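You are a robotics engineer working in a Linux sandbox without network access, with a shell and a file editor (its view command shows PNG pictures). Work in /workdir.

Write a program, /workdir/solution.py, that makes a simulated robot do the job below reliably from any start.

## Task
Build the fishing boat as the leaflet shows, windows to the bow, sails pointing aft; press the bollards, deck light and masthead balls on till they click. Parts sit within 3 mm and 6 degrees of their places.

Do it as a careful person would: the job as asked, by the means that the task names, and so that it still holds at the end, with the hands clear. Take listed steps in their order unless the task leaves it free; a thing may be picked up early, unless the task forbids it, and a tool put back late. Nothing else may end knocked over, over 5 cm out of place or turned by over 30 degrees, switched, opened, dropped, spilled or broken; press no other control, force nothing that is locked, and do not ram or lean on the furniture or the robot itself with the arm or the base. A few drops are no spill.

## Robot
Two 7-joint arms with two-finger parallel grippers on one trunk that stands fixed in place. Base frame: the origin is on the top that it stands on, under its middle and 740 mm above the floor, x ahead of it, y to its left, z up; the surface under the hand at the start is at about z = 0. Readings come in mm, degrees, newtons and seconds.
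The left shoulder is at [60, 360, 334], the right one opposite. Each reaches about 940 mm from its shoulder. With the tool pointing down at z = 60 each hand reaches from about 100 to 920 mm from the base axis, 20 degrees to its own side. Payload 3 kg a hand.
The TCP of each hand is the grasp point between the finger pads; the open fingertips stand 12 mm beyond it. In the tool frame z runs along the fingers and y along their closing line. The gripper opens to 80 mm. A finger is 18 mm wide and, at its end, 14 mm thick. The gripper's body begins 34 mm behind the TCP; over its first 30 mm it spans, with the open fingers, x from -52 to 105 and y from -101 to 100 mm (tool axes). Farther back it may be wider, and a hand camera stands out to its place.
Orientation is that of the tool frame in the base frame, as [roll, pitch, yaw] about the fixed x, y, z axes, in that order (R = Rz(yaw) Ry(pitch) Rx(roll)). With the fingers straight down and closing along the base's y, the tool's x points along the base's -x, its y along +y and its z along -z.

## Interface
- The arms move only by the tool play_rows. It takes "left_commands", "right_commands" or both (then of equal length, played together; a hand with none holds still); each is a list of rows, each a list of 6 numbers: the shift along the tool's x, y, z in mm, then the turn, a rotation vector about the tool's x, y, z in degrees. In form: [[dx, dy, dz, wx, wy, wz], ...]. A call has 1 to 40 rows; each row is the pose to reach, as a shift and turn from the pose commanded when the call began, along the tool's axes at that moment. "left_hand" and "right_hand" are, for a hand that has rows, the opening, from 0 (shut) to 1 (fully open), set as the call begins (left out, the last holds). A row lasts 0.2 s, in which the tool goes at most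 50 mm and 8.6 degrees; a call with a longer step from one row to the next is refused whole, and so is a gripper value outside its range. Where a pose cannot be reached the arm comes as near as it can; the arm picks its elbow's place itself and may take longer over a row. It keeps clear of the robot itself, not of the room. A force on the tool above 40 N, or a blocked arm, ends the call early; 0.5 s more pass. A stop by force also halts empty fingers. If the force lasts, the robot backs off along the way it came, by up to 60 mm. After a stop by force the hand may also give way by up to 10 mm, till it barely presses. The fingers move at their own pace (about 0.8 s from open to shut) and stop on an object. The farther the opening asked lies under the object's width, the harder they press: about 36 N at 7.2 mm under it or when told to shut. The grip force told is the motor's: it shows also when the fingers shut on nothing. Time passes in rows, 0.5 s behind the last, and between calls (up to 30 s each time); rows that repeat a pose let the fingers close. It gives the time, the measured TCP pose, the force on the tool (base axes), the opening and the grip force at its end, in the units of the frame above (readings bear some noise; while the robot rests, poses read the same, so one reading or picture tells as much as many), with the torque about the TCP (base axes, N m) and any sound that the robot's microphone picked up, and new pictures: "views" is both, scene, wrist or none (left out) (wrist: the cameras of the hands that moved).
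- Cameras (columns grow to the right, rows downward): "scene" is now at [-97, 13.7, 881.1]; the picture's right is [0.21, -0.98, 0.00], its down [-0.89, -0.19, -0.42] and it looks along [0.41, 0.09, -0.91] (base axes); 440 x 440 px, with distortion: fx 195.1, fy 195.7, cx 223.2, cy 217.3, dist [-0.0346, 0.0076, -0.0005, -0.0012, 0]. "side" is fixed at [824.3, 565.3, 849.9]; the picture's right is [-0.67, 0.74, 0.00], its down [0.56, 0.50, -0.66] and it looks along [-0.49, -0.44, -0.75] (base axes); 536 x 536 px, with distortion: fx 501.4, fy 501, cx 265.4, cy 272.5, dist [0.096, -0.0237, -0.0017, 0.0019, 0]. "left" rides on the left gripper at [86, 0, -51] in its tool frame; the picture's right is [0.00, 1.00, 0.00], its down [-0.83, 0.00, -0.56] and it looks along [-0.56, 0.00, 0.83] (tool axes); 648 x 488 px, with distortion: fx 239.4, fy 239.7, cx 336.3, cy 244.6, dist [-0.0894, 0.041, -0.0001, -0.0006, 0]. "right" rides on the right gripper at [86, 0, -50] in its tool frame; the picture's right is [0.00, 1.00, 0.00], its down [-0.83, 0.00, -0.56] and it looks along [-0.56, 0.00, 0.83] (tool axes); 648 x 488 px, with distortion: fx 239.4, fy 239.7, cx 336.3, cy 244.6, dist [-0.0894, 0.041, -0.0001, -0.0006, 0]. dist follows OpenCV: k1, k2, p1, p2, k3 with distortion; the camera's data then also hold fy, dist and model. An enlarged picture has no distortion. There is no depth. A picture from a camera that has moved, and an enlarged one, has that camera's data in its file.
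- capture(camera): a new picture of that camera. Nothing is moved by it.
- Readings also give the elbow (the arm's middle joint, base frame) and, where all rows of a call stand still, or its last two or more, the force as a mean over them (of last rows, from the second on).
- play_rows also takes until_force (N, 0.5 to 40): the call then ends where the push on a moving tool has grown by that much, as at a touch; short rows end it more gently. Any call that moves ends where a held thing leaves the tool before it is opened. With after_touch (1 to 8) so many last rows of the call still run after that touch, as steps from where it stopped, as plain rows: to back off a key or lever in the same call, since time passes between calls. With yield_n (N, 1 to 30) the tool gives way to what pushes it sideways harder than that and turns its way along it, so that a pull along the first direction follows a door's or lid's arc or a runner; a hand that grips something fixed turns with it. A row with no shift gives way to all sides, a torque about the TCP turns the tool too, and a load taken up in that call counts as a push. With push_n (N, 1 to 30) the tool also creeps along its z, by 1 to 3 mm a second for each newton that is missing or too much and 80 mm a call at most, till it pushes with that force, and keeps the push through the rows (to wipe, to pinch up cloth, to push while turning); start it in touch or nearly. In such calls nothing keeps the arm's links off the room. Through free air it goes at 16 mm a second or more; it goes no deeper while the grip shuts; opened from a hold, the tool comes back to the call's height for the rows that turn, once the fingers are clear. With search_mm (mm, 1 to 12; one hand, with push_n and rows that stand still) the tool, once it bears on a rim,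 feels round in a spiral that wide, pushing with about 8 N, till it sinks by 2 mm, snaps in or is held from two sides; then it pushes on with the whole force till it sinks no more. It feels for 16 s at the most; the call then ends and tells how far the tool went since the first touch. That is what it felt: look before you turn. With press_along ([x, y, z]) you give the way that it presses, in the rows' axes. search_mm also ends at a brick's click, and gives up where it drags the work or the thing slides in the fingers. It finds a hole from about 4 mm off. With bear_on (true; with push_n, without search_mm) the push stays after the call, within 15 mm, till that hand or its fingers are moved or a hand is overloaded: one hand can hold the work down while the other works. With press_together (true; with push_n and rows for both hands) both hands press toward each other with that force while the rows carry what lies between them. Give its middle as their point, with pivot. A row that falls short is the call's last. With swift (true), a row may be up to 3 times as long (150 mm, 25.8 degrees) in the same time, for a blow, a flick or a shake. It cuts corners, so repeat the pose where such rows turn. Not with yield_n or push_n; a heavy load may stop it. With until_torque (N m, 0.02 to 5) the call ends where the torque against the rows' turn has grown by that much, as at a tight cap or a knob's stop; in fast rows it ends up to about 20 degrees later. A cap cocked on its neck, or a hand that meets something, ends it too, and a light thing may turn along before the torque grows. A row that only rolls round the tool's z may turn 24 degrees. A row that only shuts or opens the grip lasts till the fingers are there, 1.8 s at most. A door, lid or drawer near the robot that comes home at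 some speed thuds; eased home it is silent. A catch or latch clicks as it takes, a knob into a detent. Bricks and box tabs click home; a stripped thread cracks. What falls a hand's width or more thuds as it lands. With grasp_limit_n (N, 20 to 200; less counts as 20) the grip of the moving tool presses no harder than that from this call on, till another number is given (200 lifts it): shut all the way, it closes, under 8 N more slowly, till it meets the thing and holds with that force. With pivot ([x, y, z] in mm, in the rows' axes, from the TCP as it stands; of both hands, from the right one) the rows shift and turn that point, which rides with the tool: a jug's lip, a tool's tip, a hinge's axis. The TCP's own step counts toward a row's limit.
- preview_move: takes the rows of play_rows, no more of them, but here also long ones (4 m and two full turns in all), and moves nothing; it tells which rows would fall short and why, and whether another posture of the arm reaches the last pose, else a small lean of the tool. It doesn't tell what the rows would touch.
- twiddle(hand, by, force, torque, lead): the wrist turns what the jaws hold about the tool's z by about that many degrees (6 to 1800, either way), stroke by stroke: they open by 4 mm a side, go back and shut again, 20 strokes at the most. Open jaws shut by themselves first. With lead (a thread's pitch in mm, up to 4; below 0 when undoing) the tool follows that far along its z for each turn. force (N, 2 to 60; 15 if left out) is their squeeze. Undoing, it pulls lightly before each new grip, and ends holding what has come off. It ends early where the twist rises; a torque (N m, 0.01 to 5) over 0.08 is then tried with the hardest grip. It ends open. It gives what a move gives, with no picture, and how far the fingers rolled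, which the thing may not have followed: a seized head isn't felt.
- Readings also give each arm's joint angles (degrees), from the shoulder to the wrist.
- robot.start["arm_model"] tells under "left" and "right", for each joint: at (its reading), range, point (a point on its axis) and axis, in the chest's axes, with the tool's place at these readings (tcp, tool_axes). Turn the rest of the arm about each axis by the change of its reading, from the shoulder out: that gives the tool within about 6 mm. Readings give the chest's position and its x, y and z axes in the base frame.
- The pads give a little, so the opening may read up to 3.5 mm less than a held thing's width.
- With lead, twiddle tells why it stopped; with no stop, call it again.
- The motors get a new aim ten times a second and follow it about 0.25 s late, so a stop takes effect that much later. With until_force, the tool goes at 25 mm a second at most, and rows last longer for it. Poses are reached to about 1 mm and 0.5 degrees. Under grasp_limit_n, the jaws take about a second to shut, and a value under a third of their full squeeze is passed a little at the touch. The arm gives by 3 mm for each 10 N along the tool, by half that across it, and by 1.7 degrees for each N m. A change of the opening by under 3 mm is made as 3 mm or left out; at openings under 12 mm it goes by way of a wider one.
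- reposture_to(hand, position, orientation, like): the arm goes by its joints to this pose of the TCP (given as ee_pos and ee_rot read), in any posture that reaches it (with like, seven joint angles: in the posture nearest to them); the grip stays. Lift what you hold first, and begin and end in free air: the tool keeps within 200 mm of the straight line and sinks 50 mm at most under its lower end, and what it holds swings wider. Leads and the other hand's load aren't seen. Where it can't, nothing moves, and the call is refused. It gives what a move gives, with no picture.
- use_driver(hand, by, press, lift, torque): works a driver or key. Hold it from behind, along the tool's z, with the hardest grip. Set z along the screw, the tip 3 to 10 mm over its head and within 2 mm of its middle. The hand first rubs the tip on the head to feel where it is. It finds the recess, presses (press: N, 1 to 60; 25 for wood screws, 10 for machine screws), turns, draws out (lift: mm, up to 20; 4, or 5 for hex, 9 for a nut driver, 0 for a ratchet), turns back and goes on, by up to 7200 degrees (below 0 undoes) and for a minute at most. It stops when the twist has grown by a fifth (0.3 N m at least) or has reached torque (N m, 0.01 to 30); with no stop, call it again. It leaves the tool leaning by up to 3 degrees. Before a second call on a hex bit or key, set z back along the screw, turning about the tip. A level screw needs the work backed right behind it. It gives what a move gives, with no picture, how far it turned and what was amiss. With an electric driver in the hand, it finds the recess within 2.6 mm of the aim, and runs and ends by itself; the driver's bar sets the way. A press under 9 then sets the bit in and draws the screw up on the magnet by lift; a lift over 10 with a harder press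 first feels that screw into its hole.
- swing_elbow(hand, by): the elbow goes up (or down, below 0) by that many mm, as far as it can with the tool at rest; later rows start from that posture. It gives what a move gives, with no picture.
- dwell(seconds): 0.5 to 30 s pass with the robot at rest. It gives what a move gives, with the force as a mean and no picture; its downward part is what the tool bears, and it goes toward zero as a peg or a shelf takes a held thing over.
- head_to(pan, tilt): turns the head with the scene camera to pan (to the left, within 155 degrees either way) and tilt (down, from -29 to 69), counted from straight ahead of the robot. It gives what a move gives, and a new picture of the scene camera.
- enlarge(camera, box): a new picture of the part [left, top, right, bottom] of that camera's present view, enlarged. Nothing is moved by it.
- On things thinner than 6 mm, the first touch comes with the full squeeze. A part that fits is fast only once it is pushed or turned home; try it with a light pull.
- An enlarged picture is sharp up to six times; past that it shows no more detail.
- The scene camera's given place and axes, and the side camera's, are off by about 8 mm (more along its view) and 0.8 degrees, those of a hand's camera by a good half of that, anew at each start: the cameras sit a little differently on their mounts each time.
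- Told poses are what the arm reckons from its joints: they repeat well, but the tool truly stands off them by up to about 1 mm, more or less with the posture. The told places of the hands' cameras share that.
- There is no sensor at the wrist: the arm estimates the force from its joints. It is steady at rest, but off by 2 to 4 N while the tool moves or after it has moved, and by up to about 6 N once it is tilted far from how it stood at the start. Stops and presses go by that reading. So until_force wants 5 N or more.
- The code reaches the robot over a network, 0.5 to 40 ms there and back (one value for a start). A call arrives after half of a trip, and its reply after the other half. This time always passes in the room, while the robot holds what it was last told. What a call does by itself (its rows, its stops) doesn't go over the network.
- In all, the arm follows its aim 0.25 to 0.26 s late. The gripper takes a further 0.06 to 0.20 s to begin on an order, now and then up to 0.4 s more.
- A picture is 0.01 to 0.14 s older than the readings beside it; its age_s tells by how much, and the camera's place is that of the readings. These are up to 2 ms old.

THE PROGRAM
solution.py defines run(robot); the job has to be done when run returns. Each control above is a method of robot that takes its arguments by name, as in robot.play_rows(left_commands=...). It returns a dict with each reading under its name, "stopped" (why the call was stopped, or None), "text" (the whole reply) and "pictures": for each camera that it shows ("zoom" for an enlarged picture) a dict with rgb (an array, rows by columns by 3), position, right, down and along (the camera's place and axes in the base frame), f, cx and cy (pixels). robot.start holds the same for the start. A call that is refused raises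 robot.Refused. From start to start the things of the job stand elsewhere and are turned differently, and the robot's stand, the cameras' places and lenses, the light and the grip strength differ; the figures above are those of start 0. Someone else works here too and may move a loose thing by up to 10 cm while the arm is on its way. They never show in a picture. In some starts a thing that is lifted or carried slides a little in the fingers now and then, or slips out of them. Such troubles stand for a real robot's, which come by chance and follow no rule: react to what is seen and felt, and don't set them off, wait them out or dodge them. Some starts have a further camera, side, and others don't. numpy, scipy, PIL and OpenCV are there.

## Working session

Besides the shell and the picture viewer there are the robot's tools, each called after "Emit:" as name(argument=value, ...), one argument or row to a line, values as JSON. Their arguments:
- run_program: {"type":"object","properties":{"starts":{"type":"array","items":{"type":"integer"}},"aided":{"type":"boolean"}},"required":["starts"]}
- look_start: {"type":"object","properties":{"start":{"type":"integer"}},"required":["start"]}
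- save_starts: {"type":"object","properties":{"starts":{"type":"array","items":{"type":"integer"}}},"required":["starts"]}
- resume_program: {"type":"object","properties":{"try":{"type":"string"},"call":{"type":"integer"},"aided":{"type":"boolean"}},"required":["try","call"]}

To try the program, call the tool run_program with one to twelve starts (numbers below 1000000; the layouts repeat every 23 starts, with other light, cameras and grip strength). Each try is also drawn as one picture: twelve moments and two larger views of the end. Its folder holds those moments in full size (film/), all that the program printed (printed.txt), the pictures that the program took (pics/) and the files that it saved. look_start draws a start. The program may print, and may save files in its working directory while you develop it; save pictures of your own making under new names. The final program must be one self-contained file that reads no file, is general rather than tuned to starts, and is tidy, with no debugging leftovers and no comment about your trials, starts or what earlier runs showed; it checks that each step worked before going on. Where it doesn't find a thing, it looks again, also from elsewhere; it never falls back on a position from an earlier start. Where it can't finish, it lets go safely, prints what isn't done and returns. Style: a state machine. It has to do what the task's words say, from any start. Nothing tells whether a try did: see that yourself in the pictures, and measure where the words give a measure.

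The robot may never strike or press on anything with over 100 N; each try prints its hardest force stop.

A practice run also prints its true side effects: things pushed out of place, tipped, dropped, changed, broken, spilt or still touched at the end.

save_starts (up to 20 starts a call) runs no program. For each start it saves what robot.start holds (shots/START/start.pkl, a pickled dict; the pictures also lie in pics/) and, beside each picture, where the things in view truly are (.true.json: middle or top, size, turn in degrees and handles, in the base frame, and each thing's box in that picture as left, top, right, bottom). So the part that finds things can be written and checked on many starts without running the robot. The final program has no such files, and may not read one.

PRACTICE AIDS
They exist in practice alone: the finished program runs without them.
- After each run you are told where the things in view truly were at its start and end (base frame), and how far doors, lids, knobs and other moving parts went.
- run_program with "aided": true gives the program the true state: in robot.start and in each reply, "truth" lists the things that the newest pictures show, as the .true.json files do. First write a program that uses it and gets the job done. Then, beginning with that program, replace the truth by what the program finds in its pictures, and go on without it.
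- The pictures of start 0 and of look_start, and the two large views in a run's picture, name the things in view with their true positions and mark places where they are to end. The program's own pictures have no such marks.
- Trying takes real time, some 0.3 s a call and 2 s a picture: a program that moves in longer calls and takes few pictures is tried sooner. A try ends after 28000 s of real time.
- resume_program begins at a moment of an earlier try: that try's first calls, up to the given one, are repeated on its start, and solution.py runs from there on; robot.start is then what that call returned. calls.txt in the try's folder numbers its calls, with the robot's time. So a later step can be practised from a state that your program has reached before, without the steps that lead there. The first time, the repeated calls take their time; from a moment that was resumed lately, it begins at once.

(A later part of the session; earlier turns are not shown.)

```bash
cd /workdir && ls shots/0 shots/0/pics && python3 -c "
import json
d=json.load(open('shots/0/pics/000_scene.true.json'))
print(json.dumps(d)[:6000])
"; cat dev/x_lib.py; cat dev/x4.py; cat dev/cal0.py
```

```text
shots/0:
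pics
start.pkl

shots/0/pics:
000_left.json
000_left.png
000_left.true.json
000_right.json
000_right.png
000_right.true.json
000_scene.json
000_scene.png
000_scene.true.json
000_side.json
000_side.png
000_side.true.json
{"time_s": 0.0, "things": [{"name": "boat hull", "centre": [285.0, 40.0, 68.0], "size": [365.0, 115.0, 136.0], "yaw": -90.0, "tilt": 0, "foot_top_z": [0.0, 136.0], "box": [194, 201, 275, 236]}, {"name": "deckhouse", "centre": [132.0, -169.0, 13.0], "size": [90.0, 54.0, 26.0], "yaw": -37.0, "tilt": 0, "foot_top_z": [0.0, 26.0], "box": [263, 249, 286, 273]}, {"name": "wheelhouse", "centre": [432.0, -172.0, 16.0], "size": [40.0, 46.0, 32.0], "yaw": -67.0, "tilt": 0, "foot_top_z": [0.0, 32.0], "box": [276, 197, 287, 209]}, {"name": "cabin roof", "centre": [278.0, -305.0, 8.0], "size": [46.0, 58.0, 15.0], "yaw": -59.0, "tilt": 0, "foot_top_z": [0.0, 15.0], "box": [298, 231, 313, 245]}, {"name": "red side lamp", "centre": [362.0, 593.0, 9.0], "size": [13.0, 13.0, 17.0], "yaw": -5.0, "tilt": 0, "foot_top_z": [0.0, 17.0]}, {"name": "green side lamp", "centre": [371.0, 528.0, 9.0], "size": [13.0, 13.0, 17.0], "yaw": -174.0, "tilt": 0, "foot_top_z": [0.0, 17.0]}, {"name": "smokestack", "centre": [400.0, -322.0, 23.0], "size": [25.0, 25.0, 46.0], "yaw": 97.0, "tilt": 0, "foot_top_z": [0.0, 46.0], "box": [307, 210, 316, 218]}, {"name": "teal fish load", "centre": [105.0, -67.0, 12.0], "size": [32.0, 44.0, 24.0], "yaw": -122.0, "tilt": 0, "foot_top_z": [0.0, 24.0], "box": [244, 256, 257, 269]}, {"name": "orange fish load", "centre": [537.0, -183.0, 12.0], "size": [32.0, 44.0, 24.0], "yaw": 130.0, "tilt": 0, "foot_top_z": [0.0, 24.0], "box": [280, 182, 291, 192]}, {"name": "winch drum", "centre": [486.0, 61.0, 11.0], "size": [22.0, 22.0, 22.0], "yaw": 165.0, "tilt": 0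, "foot_top_z": [0.0, 22.0], "box": [236, 183, 240, 189]}, {"name": "mast", "centre": [474.0, 205.0, 82.0], "size": [10.0, 10.0, 140.0], "yaw": -88.0, "tilt": 0, "foot_top_z": [12.0, 152.0], "box": [209, 166, 211, 181]}, {"name": "orange sail", "centre": [403.0, 239.0, 54.0], "size": [86.0, 16.0, 85.0], "yaw": -88.0, "tilt": 1, "foot_top_z": [11.0, 97.0], "box": [194, 183, 210, 195]}, {"name": "mast", "centre": [469.0, 355.0, 82.0], "size": [10.0, 10.0, 140.0], "yaw": -88.0, "tilt": 0, "foot_top_z": [12.0, 152.0], "box": [178, 161, 184, 177]}, {"name": "white sail", "centre": [399.0, 342.0, 48.0], "size": [64.0, 16.0, 72.0], "yaw": -88.0, "tilt": 1, "foot_top_z": [11.0, 84.0], "box": [177, 182, 188, 192]}, {"name": "mast collar", "centre": [390.0, 416.0, 8.0], "size": [19.0, 19.0, 16.0], "yaw": -80.0, "tilt": 0, "foot_top_z": [0.0, 16.0]}, {"name": "deck light", "centre": [410.0, -94.0, 8.0], "size": [16.0, 16.0, 20.0], "yaw": 17.0, "tilt": 90, "foot_top_z": [0.0, 16.0]}]}
import numpy as np, cv2, json, pickle
from scipy.spatial.transform import Rotation as Rot
def unit(v): v=np.asarray(v,float); return v/np.linalg.norm(v)
def Rz(a): return Rot.from_euler('z',a,degrees=True).as_matrix()
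def Ry(a): return Rot.from_euler('y',a,degrees=True).as_matrix()
def Rx(a): return Rot.from_euler('x',a,degrees=True).as_matrix()
DOWN=np.diag([-1.,1.,-1.])
def ori(yaw,tilt=0): return Rz(yaw)@DOWN@Ry(tilt)
class X:
    def __init__(s,robot):
        s.robot=robot; s.r=robot.start; s.n=0; s.log=[]
    def pose(s,h):
        return np.array(s.r[h+'_ee_pos']), Rot.from_euler('xyz',s.r[h+'_ee_rot'],degrees=True).as_matrix()
    def rows(s,h,p,R,step=45,turn=8,hold=0,spin=0):
        p0,R0=s.pose(h)
        d=R0.T@(np.asarray(p,float)-p0); w=Rot.from_matrix(R0.T@R).as_rotvec(degrees=True)
        n=max(1,int(np.ceil(max(np.linalg.norm(d)/step,np.linalg.norm(w)/turn))))
        rows=[list(np.r_[d,w]*k/n) for k in range(1,n+1)]
        return rows+[rows[-1]]*hold
    def play(s,h,rows,grip=None,**k):
        k[h+'_commands']=[[float(v) for v in r] for r in rows]
        if grip is not None: k[h+'_hand']=float(grip/80)
        s.r=s.robot.play_rows(**k)
        if s.r['stopped']: print('STOP',s.r['stopped'])
        return s.r
    def move(s,h,p,R,step=45,grip=None,hold=1,**k):
        for it in range(3):
            rows=s.rows(h,p,R,step,hold=hold)
            s.play(h,rows[:40],grip,**k)
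            if len(rows)<=40: break
        e=s.pose(h)[0]-p
        if np.linalg.norm(e)>1.5: print('short',h,np.round(p),np.round(e,1), s.r['text'][:200])
        return s.r
    def keep(s,name,pic,h=None):
        d=dict(pic); d['state']={k:v for k,v in s.r.items() if k not in('pictures','text','arm_model')}; d['hand']=h
        cv2.imwrite(name+'.png',d.pop('rgb')[:,:,::-1]); pickle.dump(d,open(name+'.pkl','wb'))
    def zoom(s,cam,box,name):
        s.last=s.robot.enlarge(camera=cam,box=[int(v) for v in box]); z=s.last['pictures']['zoom']; s.keep(name,z,cam); return z
    def cap(s,cam,name):
        z=s.robot.capture(camera=cam)['pictures'][cam]; s.keep(name,z,cam); return z
    def camera(s,h):
        p,R=s.pose(h); st=s.robot.start; c=st['pictures'][h]
        p0=np.array(st[h+'_ee_pos']); R0=Rot.from_euler('xyz',st[h+'_ee_rot'],degrees=True).as_matrix()
        C=np.array([c['right'],c['down'],c['along']]).T
        return p+R@R0.T@(c['position']-p0), R@R0.T@C, c
    def zoom_at(s,h,P,times,name):
        o,C,c=s.camera(h); q=C.T@(np.asarray(P,float)-o)
        uv,_=cv2.projectPoints(q[None],np.zeros(3),np.zeros(3),np.array([[c['f'],0,c['cx']],[0,c['fy'],c['cy']],[0,0,1]]),np.array(c['dist']))
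        u,v=uv.ravel(); w=648/times; hh=488/times
        u=np.clip(u-w/2,0,648-w); v=np.clip(v-hh/2,0,488-hh)
        return s.zoom(h,[u,v,u+w,v+hh],name)
    def aim(s,h,P,yaw,dist,tilt=0,off=0,**k):
        R=ori(yaw,tilt); a=np.radians(34+off)
        t=np.array([86,0,-51.])+dist*np.array([-np.sin(a),0,np.cos(a)])
        return s.move(h,np.asarray(P,float)-R@t,R,**k)
    def cyl(s,h,p,R):
        S=np.array([60,360 if h=='left' else -360]); d=np.asarray(p[:2])-S
        az=np.degrees(np.arctan2(d[1],d[0])); yaw=np.degrees(np.arctan2(-R[0,1],R[1,1]))
        mid=-45 if h=='left' else 45
        rel=(yaw-az-mid+180)%360-180+mid
        lean=Rot.from_matrix(ori(yaw).T@R).as_rotvec(degrees=True)
        return np.r_[az,np.linalg.norm(d),p[2],rel,lean]
    def uncyl(s,h,c):
        S=np.array([60,360 if h=='left' else -360]); a=np.radians(c[0])
        return np.r_[S+c[1]*np.array([np.cos(a),np.sin(a)]),c[2]], ori(c[0]+c[3])@Rot.from_rotvec(c[4:],degrees=True).as_matrix()
    def go(s,h,p,R,z=None,grip=None,hold=2):
        a=s.cyl(h,*s.pose(h)); b=s.cyl(h,p,R); pts=[a]
        if z is not None:
            a2=a.copy(); a2[2]=max(z,a[2]); b2=b.copy(); b2[2]=max(z,b[2]); pts+=[a2,b2]
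        pts.append(b); path=[]
        for u,v in zip(pts,pts[1:]):
            d=v-u
            n=int(np.ceil(max(np.linalg.norm([np.radians(d[0])*max(u[1],v[1]),d[1],d[2]])/45,(abs(d[0]+d[3])+np.linalg.norm(d[4:]))/8)))
            path+=[s.uncyl(h,u+d*k/n) for k in range(1,n+1)]
        if not path: path=[(p,R)]
        path+=[path[-1]]*hold
        while path:
            p0,R0=s.pose(h); part,path=path[:36],path[36:]
            s.play(h,[np.r_[R0.T@(q-p0),Rot.from_matrix(R0.T@Q).as_rotvec(degrees=True)] for q,Q in part],grip)
        e=s.pose(h)[0]-p
        if np.linalg.norm(e)>1.5: print('short',h,np.round(p),np.round(e,1),s.r[h+'_joint angles'])
    def view(s,h,P,yaw,dist,tilt=0,off=0,z=230):
        R=ori(yaw,tilt); a=np.radians(34+off)
        t=np.array([86,0,-51.])+dist*np.array([-np.sin(a),0,np.cos(a)])
        s.go(h,np.asarray(P,float)-R@t,R,z)
import time
def run(robot):
    x=X(robot); A={h:Arm(h,robot.start) for h in('left','right')}
    def rep(h,q):
        T=A[h].tool(np.array(q,float)); t0=x.r['time']; q0=np.array(x.r[h+'_joint angles'])
        try:
            x.r=robot.reposture_to(hand=h,position=[float(v) for v in T[:3,3]],orientation=[float(v) for v in Rot.from_matrix(T[:3,:3]).as_euler('xyz',degrees=True)],like=[float(v) for v in q])
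            print('REP',h,'dq',np.round(np.array(q)-q0),'t',round(x.r['time']-t0,1),'err',np.round(np.array(x.r[h+'_joint angles'])-q,1),np.round(x.pose(h)[0]-T[:3,3],1),x.r['stopped'],x.r['text'].split('time:')[0][:200], x.r[h+'_ft_force'])
        except robot.Refused as e: print('REFUSED',h,np.round(q),e)
    def best(h,T,near=None):
        i,Q=A[h].postures(T[None],2); c=-np.minimum(A[h].slack(Q),25)+.1*np.abs(Q[:,2])+.05*np.abs(Q[:,4]) if near is None else np.abs(Q-near).sum(1)
        return Q[np.argmin(c)]
    rep('left',best('left',tool_pose([400,380,350],0)))
    rep('right',best('right',tool_pose([400,-380,350],0)))
    x.cap('side','s0'); x.zoom('side',[200,0,400,200],'s0z')
    rep('right',best('right',tool_pose([300,-100,250],180,0)))
    x.cap('right','r0'); x.zoom_at('right',[0,0,80],2.5,'r0z'); x.cap('side','s1')
    rep('right',best('right',tool_pose([250,-160,170],140,-30)))
    x.cap('right','r1'); x.zoom_at('right',[0,0,80],2,'r1z')
    rep('right',best('right',tool_pose([400,-380,350],0)))
    rep('left',best('left',tool_pose([260,120,220],-130,-15)))
    x.cap('left','l0'); x.zoom_at('left',[0,0,80],2,'l0z'); x.zoom_at('left',[60,-360,150],2.5,'l0b')
    rep('left',best('left',tool_pose([420,60,260],-120,-30)))
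    x.cap('left','l1'); x.zoom_at('left',[60,-360,150],2.5,'l1b')
    rep('right',[16,0,-11,150,100,40,23])
    rep('right',[16,8,-11,165,160,15,23])
    x.cap('left','l2'); x.zoom_at('left',[120,-360,200],2.2,'l2b'); x.zoom('side',[0,0,268,268],'s2')
    x.r=robot.dwell(seconds=1); print(x.r['text'])
    rep('right',[-70,-20,0,100,0,80,0])
    x.cap('left','l3');x.zoom_at('left',[60,-360,150],2.5,'l3b')
    rep('left',best('left',tool_pose([340,-300,200],-170,0)))
    x.cap('left','l4'); x.zoom('side',[0,0,400,400],'s3')
    rep('left',best('left',tool_pose([400,380,350],0)))
    rep('right',best('right',tool_pose([400,-380,350],0)))
    q=np.array(x.r['right_joint angles'])
    for d in (1,5,20): q=q+d*np.array([1,0,0,0,0,0,0]); rep('right',q)
    q=q+np.array([0,0,0,0,0,0,-200]); rep('right',q)
    x.zoom('right',[150,290,520,488],'f80')
    for w in (40,15,0):
        x.play('right',[[0]*6]*3,w); print(w,x.r['time'],x.r['right_grip_width'],x.r['right_grip_force']); x.zoom('right',[240,290,430,433],f'f{w}')
from off import *
R='/workdir/runs/005_start0/'
V=[load(R+f'cal_{k}_{j}') for k in range(12) for j in (0,1)]
for v in V[::2]:
    print(np.round(v['R'].T@(v['position']-v['p']),2), np.round(Rot.from_matrix(v['R'].T@orth(v['C'])).as_rotvec(degrees=True),3), v['f'],v['cx'],v['cy'])
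sift=cv2.SIFT_create(3000)
F=[sift.detectAndCompute(cv2.cvtColor(v['rgb'],cv2.COLOR_RGB2GRAY),None) for v in V]
M=[]
bf=cv2.BFMatcher()
def rays(v,uv): 
    r=np.c_[(uv[:,0]-v['cx'])/v['f'],(uv[:,1]-v['cy'])/v['f'],np.ones(len(uv))]; return r/np.linalg.norm(r,axis=1)[:,None]
for i in range(len(V)):
    for j in range(i+1,len(V)):
        if i//2==j//2: continue
        m=[a for a,b in bf.knnMatch(F[i][1],F[j][1],2) if a.distance<0.65*b.distance]
        if len(m)<30: continue
        a=np.array([F[i][0][x.queryIdx].pt for x in m]); b=np.array([F[j][0][x.trainIdx].pt for x in m])
        Hm,inl=cv2.findHomography(a,b,cv2.RANSAC,1.0); inl=inl.ravel()>0
        if inl.sum()<25: continue
        a=a[inl];b=b[inl]; s=np.random.permutation(len(a))[:80]
        M.append((i,j,a[s]-0.25,b[s]-0.25))
print(len(M))
def res(x,free=False):
    out=[]
    n=np.array([x[6],x[7],1.]); 
    P=[]
    for k,v in enumerate(V):
        o,C=corrected(v,x[:6]); w=dict(v); w['f']=v['f']*(1+x[9]); w['cx']=v['cx']+x[10]; w['cy']=v['cy']+x[11]
        if free: o=o+x[12+k//2*6:15+k//2*6]; C=Rot.from_rotvec(x[15+k//2*6:18+k//2*6],degrees=True).as_matrix()@C
        P.append((o,C,w))
    for i,j,a,b in M:
        o,C,w=P[i]; r=rays(w,a)@C.T; t=(x[8]-o@n)/(r@n); X=o+t[:,None]*r
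        o,C,w=P[j]; q=(X-o)@C; uv=q[:,:2]/q[:,2:]*w['f']+[w['cx'],w['cy']]
        out.append((uv-b).ravel()*0.3)
    if free: out.append((x[12:].reshape(-1,6)/[.2,.2,.2,.03,.03,.03]).ravel())
    out.append(x[9:12]*[100,1,1])
    return np.concatenate(out)
x0=np.r_[np.zeros(6),-1.2,0,-650,0,0,0]
s=least_squares(res,x0,loss='soft_l1',f_scale=0.3,x_scale='jac'); print(np.round(s.x,3), np.std(s.fun)/0.3)
s=least_squares(res,np.r_[s.x,np.zeros(72)],args=(True,),loss='soft_l1',f_scale=1,x_scale='jac'); print(np.round(s.x[:12],4), np.median(np.abs(s.fun))/0.3); print(np.round(s.x[12:].reshape(-1,6),3))
np.save('/workdir/dev/cal0_right.npy',s.x[:6])
o,C=corrected(V[0],s.x); print(V[0]['R'].T@(o-V[0]['p']), V[0]['R'].T@C)
```

```bash
cd /workdir && git add -A src dev build.py mont.py >/dev/null 2>&1; git -c user.name=a -c user.email=a@b commit -qm init; python3 mont.py v/a.png 2 1.3 shots/0/pics/000_scene.png shots/0/pics/000_side.png shots/0/pics/000_left.png shots/0/pics/000_right.png; python3 mont.py v/b.png 4 1.0 shots/{1,2,3,4,5,6,7,8,9,10,11,12}/pics/000_scene.png; ls runs/*/pics | head -150 | tr '\n' ' '; ls runs/003_start0 runs/004_start0 runs/007_start0
```

```text
runs/003_start0/pics: 000_left.json 000_left.png 000_right.json 000_right.png 000_scene.json 000_scene.png 000_side.json 000_side.png 001_zoom.json 001_zoom.png 002_right.json 002_right.png 003_zoom.json 003_zoom.png 004_zoom.json 004_zoom.png 005_zoom.json 005_zoom.png 006_zoom.json 006_zoom.png 007_zoom.json 007_zoom.png 008_zoom.json 008_zoom.png 009_zoom.json 009_zoom.png 010_zoom.json 010_zoom.png 011_zoom.json 011_zoom.png  runs/004_start0/pics: 000_left.json 000_left.png 000_right.json 000_right.png 000_scene.json 000_scene.png 000_side.json 000_side.png 003_right.json 003_right.png 004_zoom.json 004_zoom.png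 005_zoom.json 005_zoom.png 006_zoom.json 006_zoom.png 007_zoom.json 007_zoom.png 011_right.json 011_right.png 012_zoom.json 012_zoom.png 013_zoom.json 013_zoom.png 014_zoom.json 014_zoom.png 015_zoom.json 015_zoom.png 018_right.json 018_right.png 019_zoom.json 019_zoom.png 020_zoom.json 020_zoom.png 021_zoom.json 021_zoom.png 022_zoom.json 022_zoom.png 026_right.json 026_right.png 027_zoom.json 027_zoom.png 028_zoom.json 028_zoom.png 029_zoom.json 029_zoom.png 030_zoom.json 030_zoom.png 033_right.json 033_right.png 034_zoom.json 034_zoom.png 035_zoom.json 035_zoom.png 036_zoom.json 036_zoom.png 037_zoom.json 037_zoom.png 041_zoom.json 041_zoom.png 042_zoom.json 042_zoom.png 043_zoom.json 043_zoom.png 045_left.json 045_left.png 046_zoom.json 046_zoom.png 049_zoom.json 049_zoom.png 054_right.json 054_right.png 055_zoom.json 055_zoom.png 056_zoom.json 056_zoom.png 057_zoom.json 057_zoom.png 058_zoom.json 058_zoom.png 059_zoom.json 059_zoom.png 060_zoom.json 060_zoom.png  runs/005_start0/pics: 000_left.json 000_left.png 000_right.json 000_right.png 000_scene.json 000_scene.png 000_side.json 000_side.png 002_zoom.json 002_zoom.png 003_zoom.json 003_zoom.png 005_zoom.json 005_zoom.png 006_zoom.json 006_zoom.png 008_zoom.json 008_zoom.png 009_zoom.json 009_zoom.png 012_zoom.json 012_zoom.png 013_zoom.json 013_zoom.png 015_zoom.json 015_zoom.png 016_zoom.json 016_zoom.png 018_zoom.json 018_zoom.png 019_zoom.json runs/003_start0:
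calls.txt
film
film.png
pics
printed.txt
solution.py

runs/004_start0:
calls.txt
film
film.png
finger_0.pkl
finger_0.png
finger_1.pkl
finger_1.png
hull_0.pkl
hull_0.png
hull_0_0.pkl
hull_0_0.png
hull_0_1.pkl
hull_0_1.png
hull_0_2.pkl
hull_0_2.png
hull_0_3.pkl
hull_0_3.png
hull_1.pkl
hull_1.png
hull_1_0.pkl
hull_1_0.png
hull_1_1.pkl
hull_1_1.png
hull_1_2.pkl
hull_1_2.png
hull_1_3.pkl
hull_1_3.png
hull_2.pkl
hull_2.png
hull_2_0.pkl
hull_2_0.png
hull_2_1.pkl
hull_2_1.png
hull_2_2.pkl
hull_2_2.png
hull_2_3.pkl
hull_2_3.png
hull_3.pkl
hull_3.png
hull_3_0.pkl
hull_3_0.png
hull_3_1.pkl
hull_3_1.png
hull_3_2.pkl
hull_3_2.png
hull_3_3.pkl
hull_3_3.png
hull_4.pkl
hull_4.png
hull_4_0.pkl
hull_4_0.png
hull_4_1.pkl
hull_4_1.png
hull_4_2.pkl
hull_4_2.png
hull_4_3.pkl
hull_4_3.png
leaf.pkl
leaf.png
leaf_0.pkl
leaf_0.png
leaf_1.pkl
leaf_1.png
leaf_2.pkl
leaf_2.png
leaf_3.pkl
leaf_3.png
leaf_4.pkl
leaf_4.png
leaf_5.pkl
leaf_5.png
left0.pkl
left0.png
left1.pkl
left1.png
left2.pkl
left2.png
pics
printed.txt
side0.pkl
side0.png
solution.py

runs/007_start0:
calls.txt
film
film.png
pics
printed.txt
r0.pkl
r0.png
r0z.pkl
r0z.png
r1.pkl
r1.png
r1z.pkl
r1z.png
s0.pkl
s0.png
s0z.pkl
s0z.png
s1.pkl
s1.png
solution.pybash: git: command not found
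```

View /workdir/v/a.png

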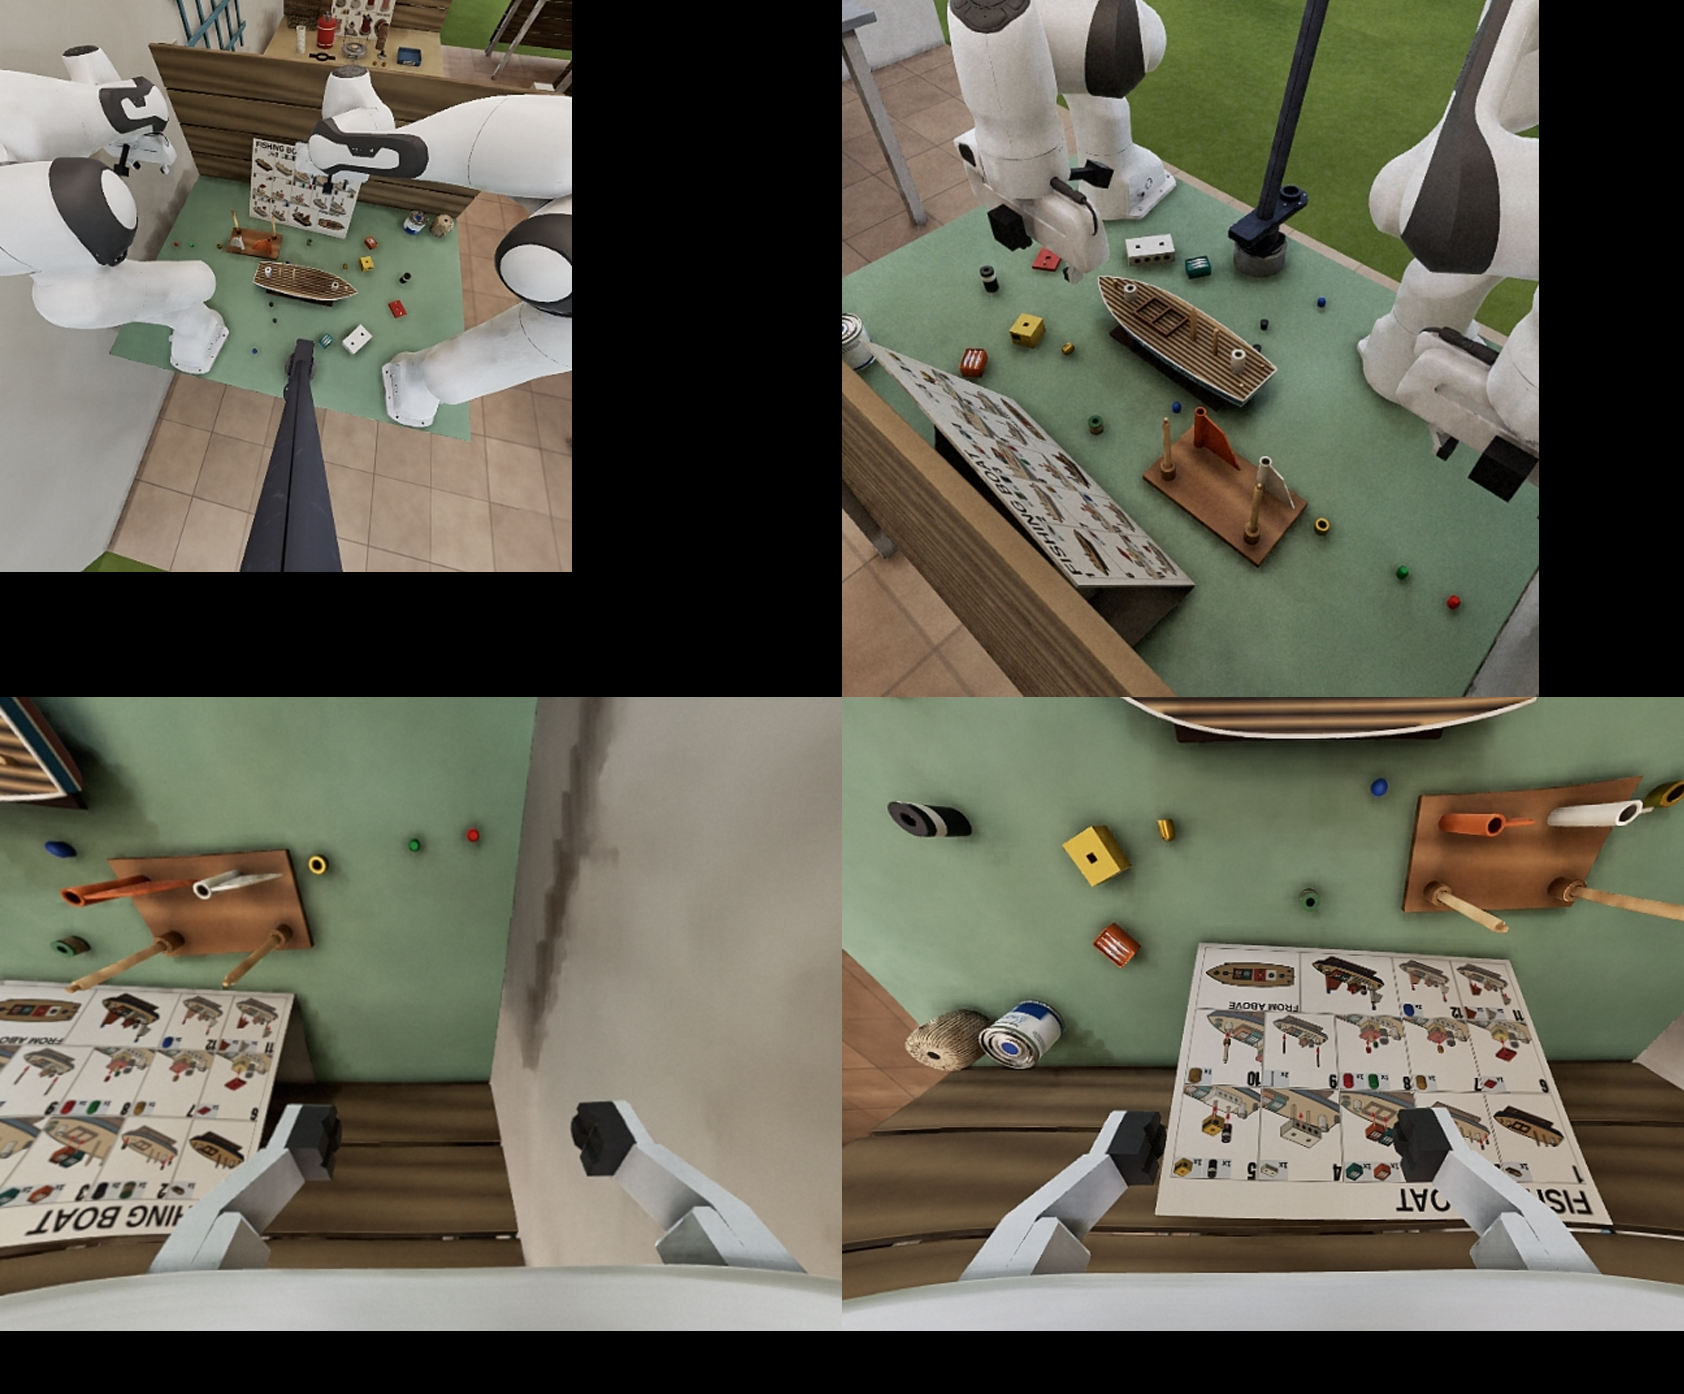

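View /workdir/v/b.png

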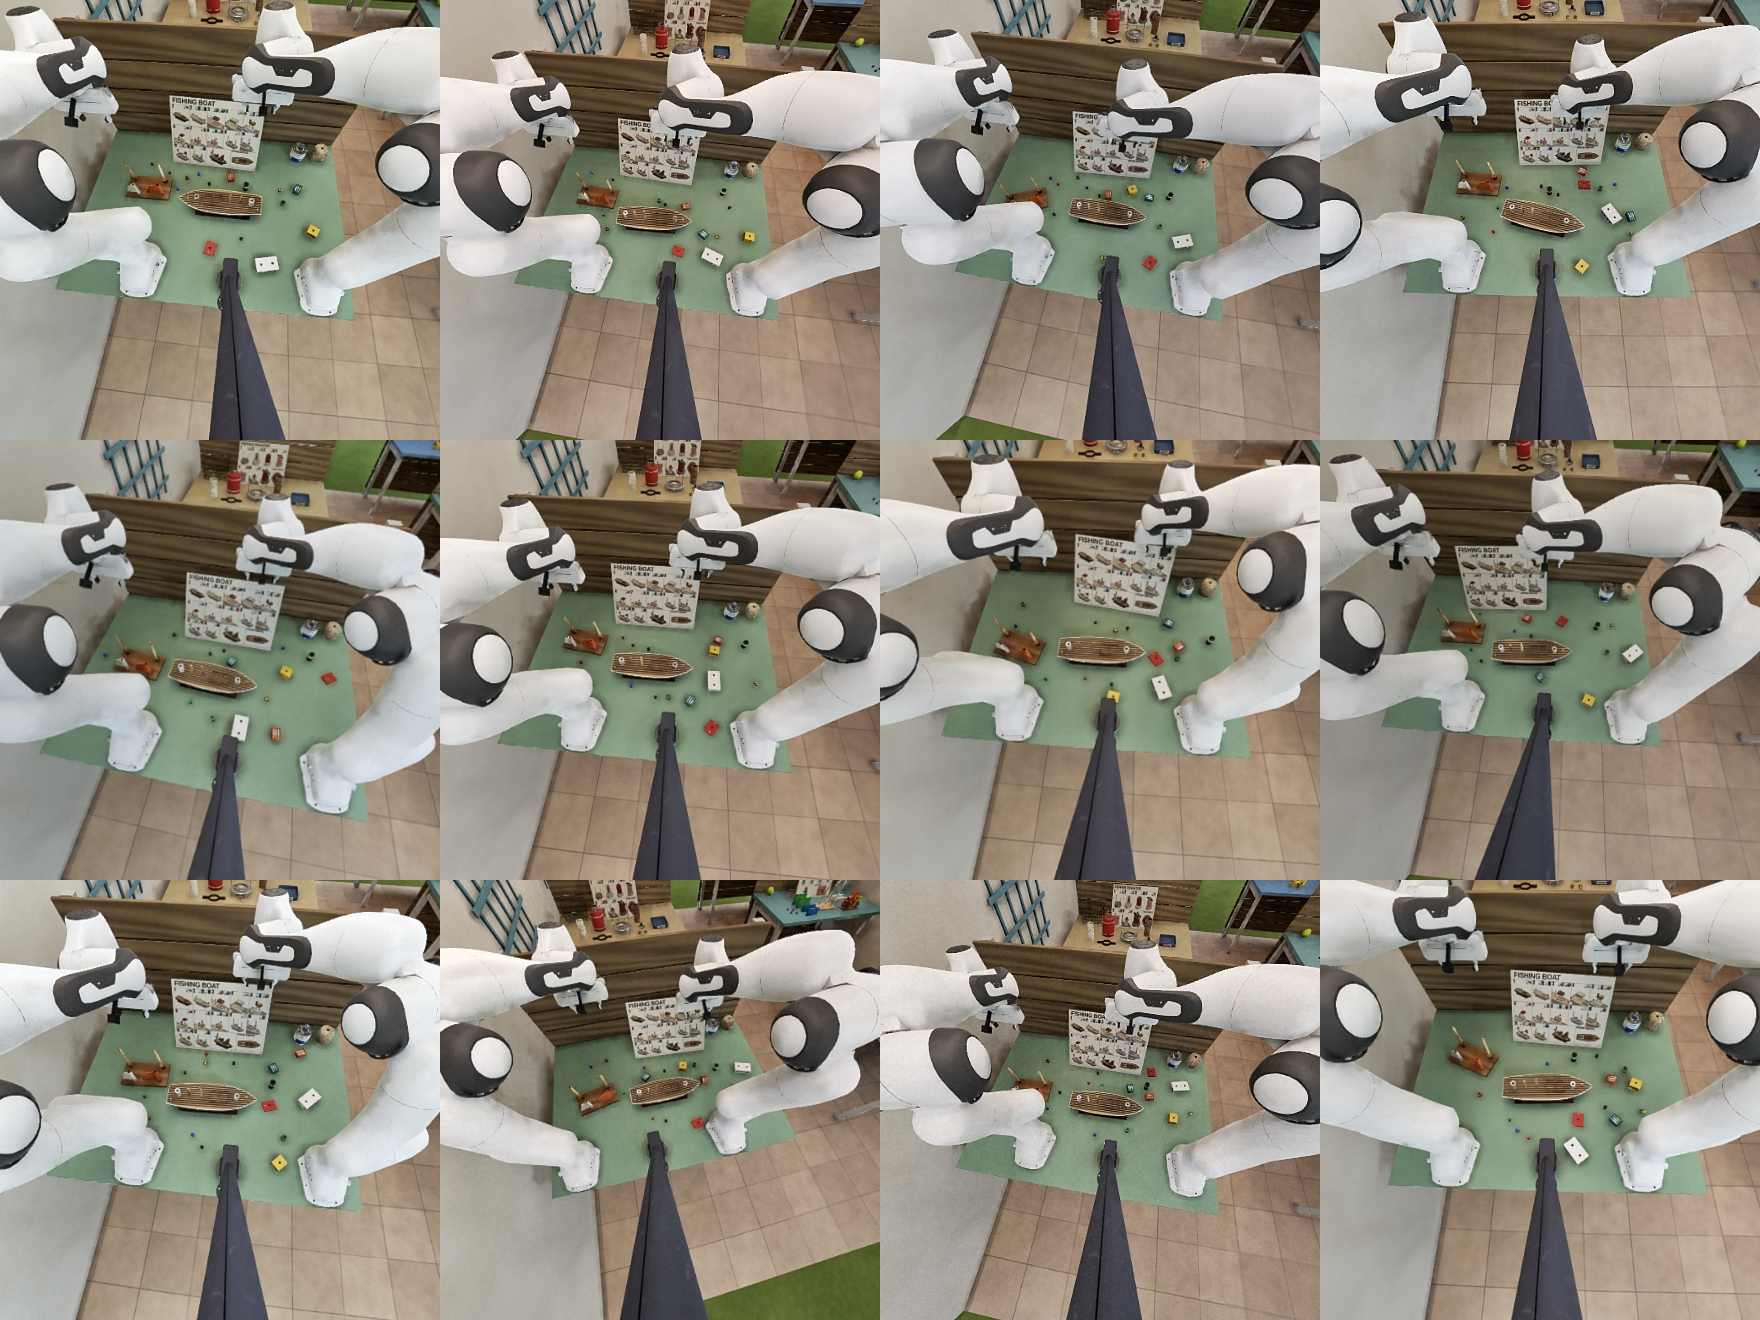

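```bash
cd /workdir && cat dev/t_table.py dev/geo.py dev/off.py; cat runs/003_start0/solution.py | head -40; python3 - <<'E'
import sys; sys.path.insert(0,'/workdir/dev')
from lib import *
for s in range(23):
    T=truth_of(s); print(s,len(T),sorted(set(t['name'] for t in T)-set(t['name'] for t in truth_of(0))), [ (t['centre'][:2],t['yaw']) for t in T if t['name']=='boat hull'])
E
```

```text
from geo import *
import pickle
out=[]
X,Y=np.meshgrid(np.arange(1000,-350,-5),np.arange(950,-950,-5),indexing='ij')
for s in range(23):
    d=pickle.load(open(f'/workdir/shots/{s}/start.pkl','rb'))
    v=View(d['pictures']['scene'])
    px=v.project(np.stack([X,Y,0*X],-1).reshape(-1,3)).reshape(*X.shape,2)
    im=cv2.remap(v.rgb[:,:,::-1],px.astype(np.float32),None,cv2.INTER_LINEAR)
    for y in (-600,0,600): cv2.line(im,((950-y)//5,0),((950-y)//5,999),(0,0,255),1)
    for x in (0,600): cv2.line(im,(0,(1000-x)//5),(999,(1000-x)//5),(0,0,255),1)
    cv2.putText(im,str(s),(5,260),0,.8,(0,0,0),2)
    out.append(im)
mont(out,'/workdir/v/a.png',5)
import sys; sys.path.insert(0,'/workdir')
from off import load, CAL0
from mont import mont
for f in ['head','a_geometry','b_shapes','c_vision']: exec(open(f'/workdir/src/{f}.py').read())
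def V(name,cal=CAL0): return View(load(name),nudge(cal))
def draw(view,items,scale=1):
    im=cv2.resize(view.rgb[:,:,::-1],None,fx=scale,fy=scale,interpolation=cv2.INTER_CUBIC).copy()
    for shape,pose in items:
        s=Sight(view,shape,inverse(view.pose)@pose,3000)
        if not len(s.points): continue
        off,cl=s.edges(2)
        for p,o,c in zip(s.pixels,off,cl):
            cv2.circle(im,tuple(np.round(((p+.5)*scale-.5)*8).astype(int)),8,(0,255,0) if abs(o)<1.3 and c>.4 else (255,0,255),-1,cv2.LINE_AA,3)
    return im
def learn(views,build,par,free,pose,pspread,widths=(10,8,6,4,3,2,2,2),each=0.1,sig=2.0):
    """fit named dimensions and the pose; each view may shift a little"""
    par=dict(par); n=len(free); x=np.zeros(n+6+3*len(views))
    spread=np.r_[np.full(n,sig),np.maximum(pspread,1e-3),np.full(3*len(views),each)]
    orig=Shape.samples
    def mk(x): return build({**par,**{k:par[k]+v for k,v in zip(free,x)}})
    def rel(x,k): return inverse(views[k].pose)@frame(x[n+6+3*k:n+9+3*k])@pose@nudge(x[n:n+6])
    for w in widths:
        cnt=[]
        Shape.samples=staticmethod(lambda l,s:(cnt.append(orig(l,s)),cnt[0])[1])
        sh=mk(x); S=[Sight(v,sh,rel(x,k),3000) for k,v in enumerate(views)]
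        U=[k for k,s in enumerate(S) if len(s.points)]
        off,cl=(np.concatenate(c) for c in zip(*(S[k].edges(w) for k in U)))
        J=[]
        for i in range(len(x)):
            y=x.copy(); y[i]+=.01; s2=mk(y) if i<n else sh
            J.append(np.concatenate([np.sum((views[k].pixels(carry(rel(y,k),s2.points[S[k].chosen]))-S[k].pixels)*S[k].normals,1) for k in U])/.01)
        J=np.array(J).T; ch=np.zeros(len(x))
        for _ in range(6):
            m=off-J@ch; wt=.2*cl/(1+(m/(.4*w))**2)**2
            A=(J.T*wt)@J+np.diag(spread**-2.); ch=np.linalg.solve(A,(J.T*wt)@off-x/spread**2)
        x+=ch; Shape.samples=staticmethod(orig)
    sd=np.sqrt(np.diag(np.linalg.inv(A)))
    P=pose@nudge(x[n:n+6])
    print(' '.join(f'{k}={par[k]+v:.2f}({s:.2f})' for k,v,s in zip(free,x,sd)),'| pose',np.round(P[:3,3],2),np.round(spin_of(P),2),'share %.2f'%np.mean((abs(off-J@ch)<1.3)*cl))
    return mk(x),[frame(x[n+6+3*k:n+9+3*k])@P for k in range(len(views))]
import numpy as np, cv2, pickle, glob, sys
from scipy.spatial.transform import Rotation as Rot
from scipy.optimize import least_squares
def load(name):
    d=pickle.load(open(name+'.pkl','rb')); d['rgb']=cv2.imread(name+'.png')[:,:,::-1].copy()
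    h=d['hand']; d['C']=np.array([d['right'],d['down'],d['along']]).T
    if h in('left','right'):
        d['p']=np.array(d['state'][h+'_ee_pos']); d['R']=Rot.from_euler('xyz',d['state'][h+'_ee_rot'],degrees=True).as_matrix()
    return d
def orth(C):
    u,s,vt=np.linalg.svd(C); return u@vt
def corrected(d,c):
    C=orth(d['C']); return d['position']+C@c[:3], C@Rot.from_rotvec(c[3:6],degrees=True).as_matrix()
CAL0=np.load('/workdir/dev/cal0_right.npy')
def ray(d,u,v,c=CAL0):
    o,C=corrected(d,c); r=C@np.array([(u+.5-d['cx'])/d['f'],(v+.5-d['cy'])/d['f'],1]); return o,r/np.linalg.norm(r)
def tri(obs):
    A=np.zeros((3,3));b=np.zeros(3)
    for d,u,v in obs:
        o,r=ray(d,u,v); M=np.eye(3)-np.outer(r,r); A+=M; b+=M@o
    return np.linalg.solve(A,b)
def on(d,u,v,axis,val):
    o,r=ray(d,u,v); return o+r*(val-o[axis])/r[axis]
import numpy as np, cv2
from scipy.spatial.transform import Rotation as Rot
def save(name, pic):
    cv2.imwrite(name+'.png', pic['rgb'][:,:,::-1])
def run(robot):
    print(dir(robot))
    r=robot.enlarge(camera='right', box=[230,190,600,410])
    print(r['text']); print({k:v for k,v in r['pictures']['zoom'].items() if k!='rgb'}, r['pictures']['zoom']['rgb'].shape)
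    r=robot.play_rows(right_commands=[[20*i,20*i,0,0,0,0] for i in range(1,6)], views='wrist')
    print(r['text'])
    print(r.keys())
    for x0 in (140,260,380):
        for y0 in (220,310,400):
            r=robot.enlarge(camera='right', box=[x0,y0,x0+140,min(y0+105,488)])
0 16 [] [([285.0, 40.0], -90.0)]
1 16 [] [([330.0, 69.0], 89.0)]
2 16 [] [([282.0, 99.0], -88.0)]
3 16 [] [([288.0, 55.0], -90.0)]
4 16 [] [([223.0, 17.0], -103.0)]
5 16 [] [([304.0, 110.0], -93.0)]
6 16 [] [([287.0, 90.0], -90.0)]
7 16 [] [([285.0, 40.0], -90.0)]
8 16 ['bollard'] [([274.0, 70.0], -87.0)]
9 16 [] [([272.0, 96.0], -88.0)]
10 16 [] [([285.0, -111.0], -90.0)]
11 16 [] [([258.0, 48.0], -89.0)]
12 16 [] [([295.0, 3.0], -88.0)]
13 16 [] [([285.0, -10.0], -90.0)]
14 16 [] [([278.0, 78.0], 91.0)]
15 16 [] [([268.0, 93.0], -96.0)]
16 16 [] [([285.0, -10.0], -90.0)]
17 16 [] [([234.0, 77.0], -87.0)]
18 16 [] [([195.0, 75.0], 62.0)]
19 16 ['bollard'] [([285.0, -11.0], -90.0)]
20 16 [] [([256.0, -40.0], -95.0)]
21 16 [] [([285.0, -10.0], -90.0)]
22 16 ['bollard'] [([170.0, -77.0], -74.0)]
```

```bash
cd /workdir && cat runs/008_start0/printed.txt | cut -c1-400 | head -60; head -30 runs/008_start0/calls.txt | cut -c1-300
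```

```text
REP left dq [ 25. -14.   0.  10.  -0.   4.  25.] t 1.5 err [-0.1 -0.2  0.2  0.2  0.  -0.1  0.2] [-0.3 -0.7  0.1] None  [-0.6, 1.5, 0.3]
REP right dq [-40. -43.  -5.  39.  -0.   4. -45.] t 1.9 err [-0.1  0.   0.  -0.   0.1  0.1 -0.3] [-0.3 -0.4  0.1] None  [2.1, 1.2, 1.7]
REP right dq [  50.   11.    1.    8.    1.  -19. -130.] t 3.9 err [ 0.9 -0.1 -0.8  0.1 -0.8  0.1  0.7] [-0.5 -0.1  0.1] None  [-0.3, 0.4, 1.2]
REP right dq [-16.   3.   2.  11.  40.   2.  -5.] t 1.9 err [ 0.9  0.2 -0.9  0.  -0.3 -0.4  0.4] [ 0.5  0.1 -0.4] None  [-0.1, 1.9, 3.3]
REP right dq [-35. -14.  -1. -19. -40.  17. 134.] t 4.0 err [-0.2 -0.1  0.1  0.1  0.2 -0.   0. ] [-0.3 -0.2 -0.1] None  [0.8, -0.6, 0.7]
REP left dq [ 47.   5.   1.  17.  22. -22. -98.] t 3.0 err [ 0.8 -0.2 -0.8  0.2 -0.7 -0.3  0.6] [-0.1 -0.   0. ] None  [0.7, 1.4, 0.6]
REP left dq [ -2.  26. -11. -30.  16.   8. -13.] t 1.9 err [-0.9  0.1  0.9 -0.1 -0.1  0.2  0. ] [ 0.2  0.2 -0.3] None  [-1.1, 1.4, 1.5]
REP right dq [ 19.  39. -10.  -2. 100. -27.  26.] t 3.2 err [-5.2  0.   5.2  0.1  0.3  0.1 -0.3] [-0.4 -0.3 -0.4] None  [-0.6, 1.0, 1.0]
REP right dq [  5.   8.  -5.  15.  60. -25.   0.] t 2.2 err [-4.3  0.   3.6  0.   0.9  0.1 -1.5] [-0.2  0.2 -0.6] None  [1.6, -1.4, 0.0]
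time: 25.2
left_ee_pos: [419.8, 59.9, 259.9]
left_ee_rot: [-180.0, 29.8, 59.9]
left_ft_force: [-1.0, 1.3, 1.2]
left_mean force: [-0.95, 1.26, 1.15]
left_torque: [-0.1, -0.13, 0.07]
left_grip_width: 80.0
left_grip_force: 0.2
left_joint angles: [42.0, -7.1, -10.7, 139.9, 36.9, 52.7, -112.9]
left_elbow: [101.1, 344.1, 658.0]
right_ee_pos: [313.9, -355.7, 40.2]
right_ee_rot: [-175.0, -21.2, 1.8]
right_ft_force: [1.6, -1.3, 0.0]
right_mean force: [1.59, -1.31, 0.01]
right_torque: [0.09, 0.21, -0.08]
right_grip_width: 80.0
right_grip_force: 0.0
right_joint angles: [11.7, 8.0, -7.3, 164.9, 160.6, 15.1, 21.6]
right_elbow: [185.2, -345.0, 635.8]
chest position: [0.2, -0.0, 334.1]
chest axes: [[1.0, 0.0, 0.0], [0.0, 1.0, 0.0], [0.0, 0.0, 1.0]]
head pan, tilt: [12.3, 65.4]
REP right dq [ -82.  -28.    7.  -65. -161.   65.  -22.] t 4.5 err [ 1.6  0.  -1.3  0.  -0.3  0.1  0.2] [-0.7 -0.3 -0.3] None  [-0.5, 2.2, -2.0]
REP left dq [ 25.  45.  11. -56. -37.   6.  10.] t 2.4 err [-0.9  0.2  1.3 -0.3 -1.2  0.3  0.8] [-0.3 -0.3 -0.3] None  [1.3, 0.5, 0.1]
REP left dq [-69. -76.  -2.  68.   1.   8.  99.] t 3.2 err [ 0.2 -0.2 -0.2  0.2 -0.1 -0.2  0. ] [-0.2  0.2 -0.4] None  [1.0, -0.6, 1.8]
REP right dq [ 66. -19.   1.  52.  -0. -13.  -3.] t 2.7 err [-0.  -0.1 -0.1  0.1  0.1 -0.1 -0.1] [-0.1 -0.2 -0.6] None  [-0.4, 1.1, -0.2]
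REP right dq [1. 0. 0. 0. 0. 0. 0.] t 0.7 err [-0.5  0.   0.4 -0.1  0.3  0.1 -0.1] [-0.2 -0.3  0.2] None  [0.2, -0.7, -0.9]
REP right dq [ 6.  0. -0.  0. -0. -0.  0.] t 0.9 err [-0.3  0.   0.3  0.   0.1  0.  -0.1] [0.1 0.2 0.2] None  [-0.7, -0.4, 2.2]
REP right dq [20.  0. -0.  0. -0.  0.  0.] t 1.3 err [ 0.5  0.  -0.4  0.  -0.3  0.   0.2] [0.1 0.  0. ] None  [1.0, -1.5, -0.3]
REP right dq [  -0.    0.    0.    0.    0.    0. -200.] t 5.5 err [ 2.2 -0.1 -2.   0.1 -1.3 -0.1  1.1] [-0.1 -0.2 -0.2] None  [-0.4, -0.2, 2.0]
40 48.0 40.0 0.0
15 49.6 15.0 0.1
0 51.0 0.0 28.1
1 1.5 s reposture_to
2 3.4 s reposture_to
3 3.5 s capture
4 3.5 s enlarge
5 7.3 s reposture_to
6 7.4 s capture
7 7.5 s enlarge
8 7.5 s capture
9 9.2 s reposture_to
10 9.2 s capture
11 9.3 s enlarge
12 13.2 s reposture_to
13 16.2 s reposture_to
14 16.2 s capture
15 16.3 s enlarge
16 16.4 s enlarge
17 18.1 s reposture_to
18 18.1 s capture
19 18.2 s enlarge
20 21.3 s reposture_to
21 23.5 s reposture_to
22 23.5 s capture
23 23.6 s enlarge
24 23.6 s enlarge
25 25.2 s dwell
26 29.7 s reposture_to
27 29.7 s capture
28 29.8 s enlarge
29 32.1 s reposture_to
30 32.2 s capture
```

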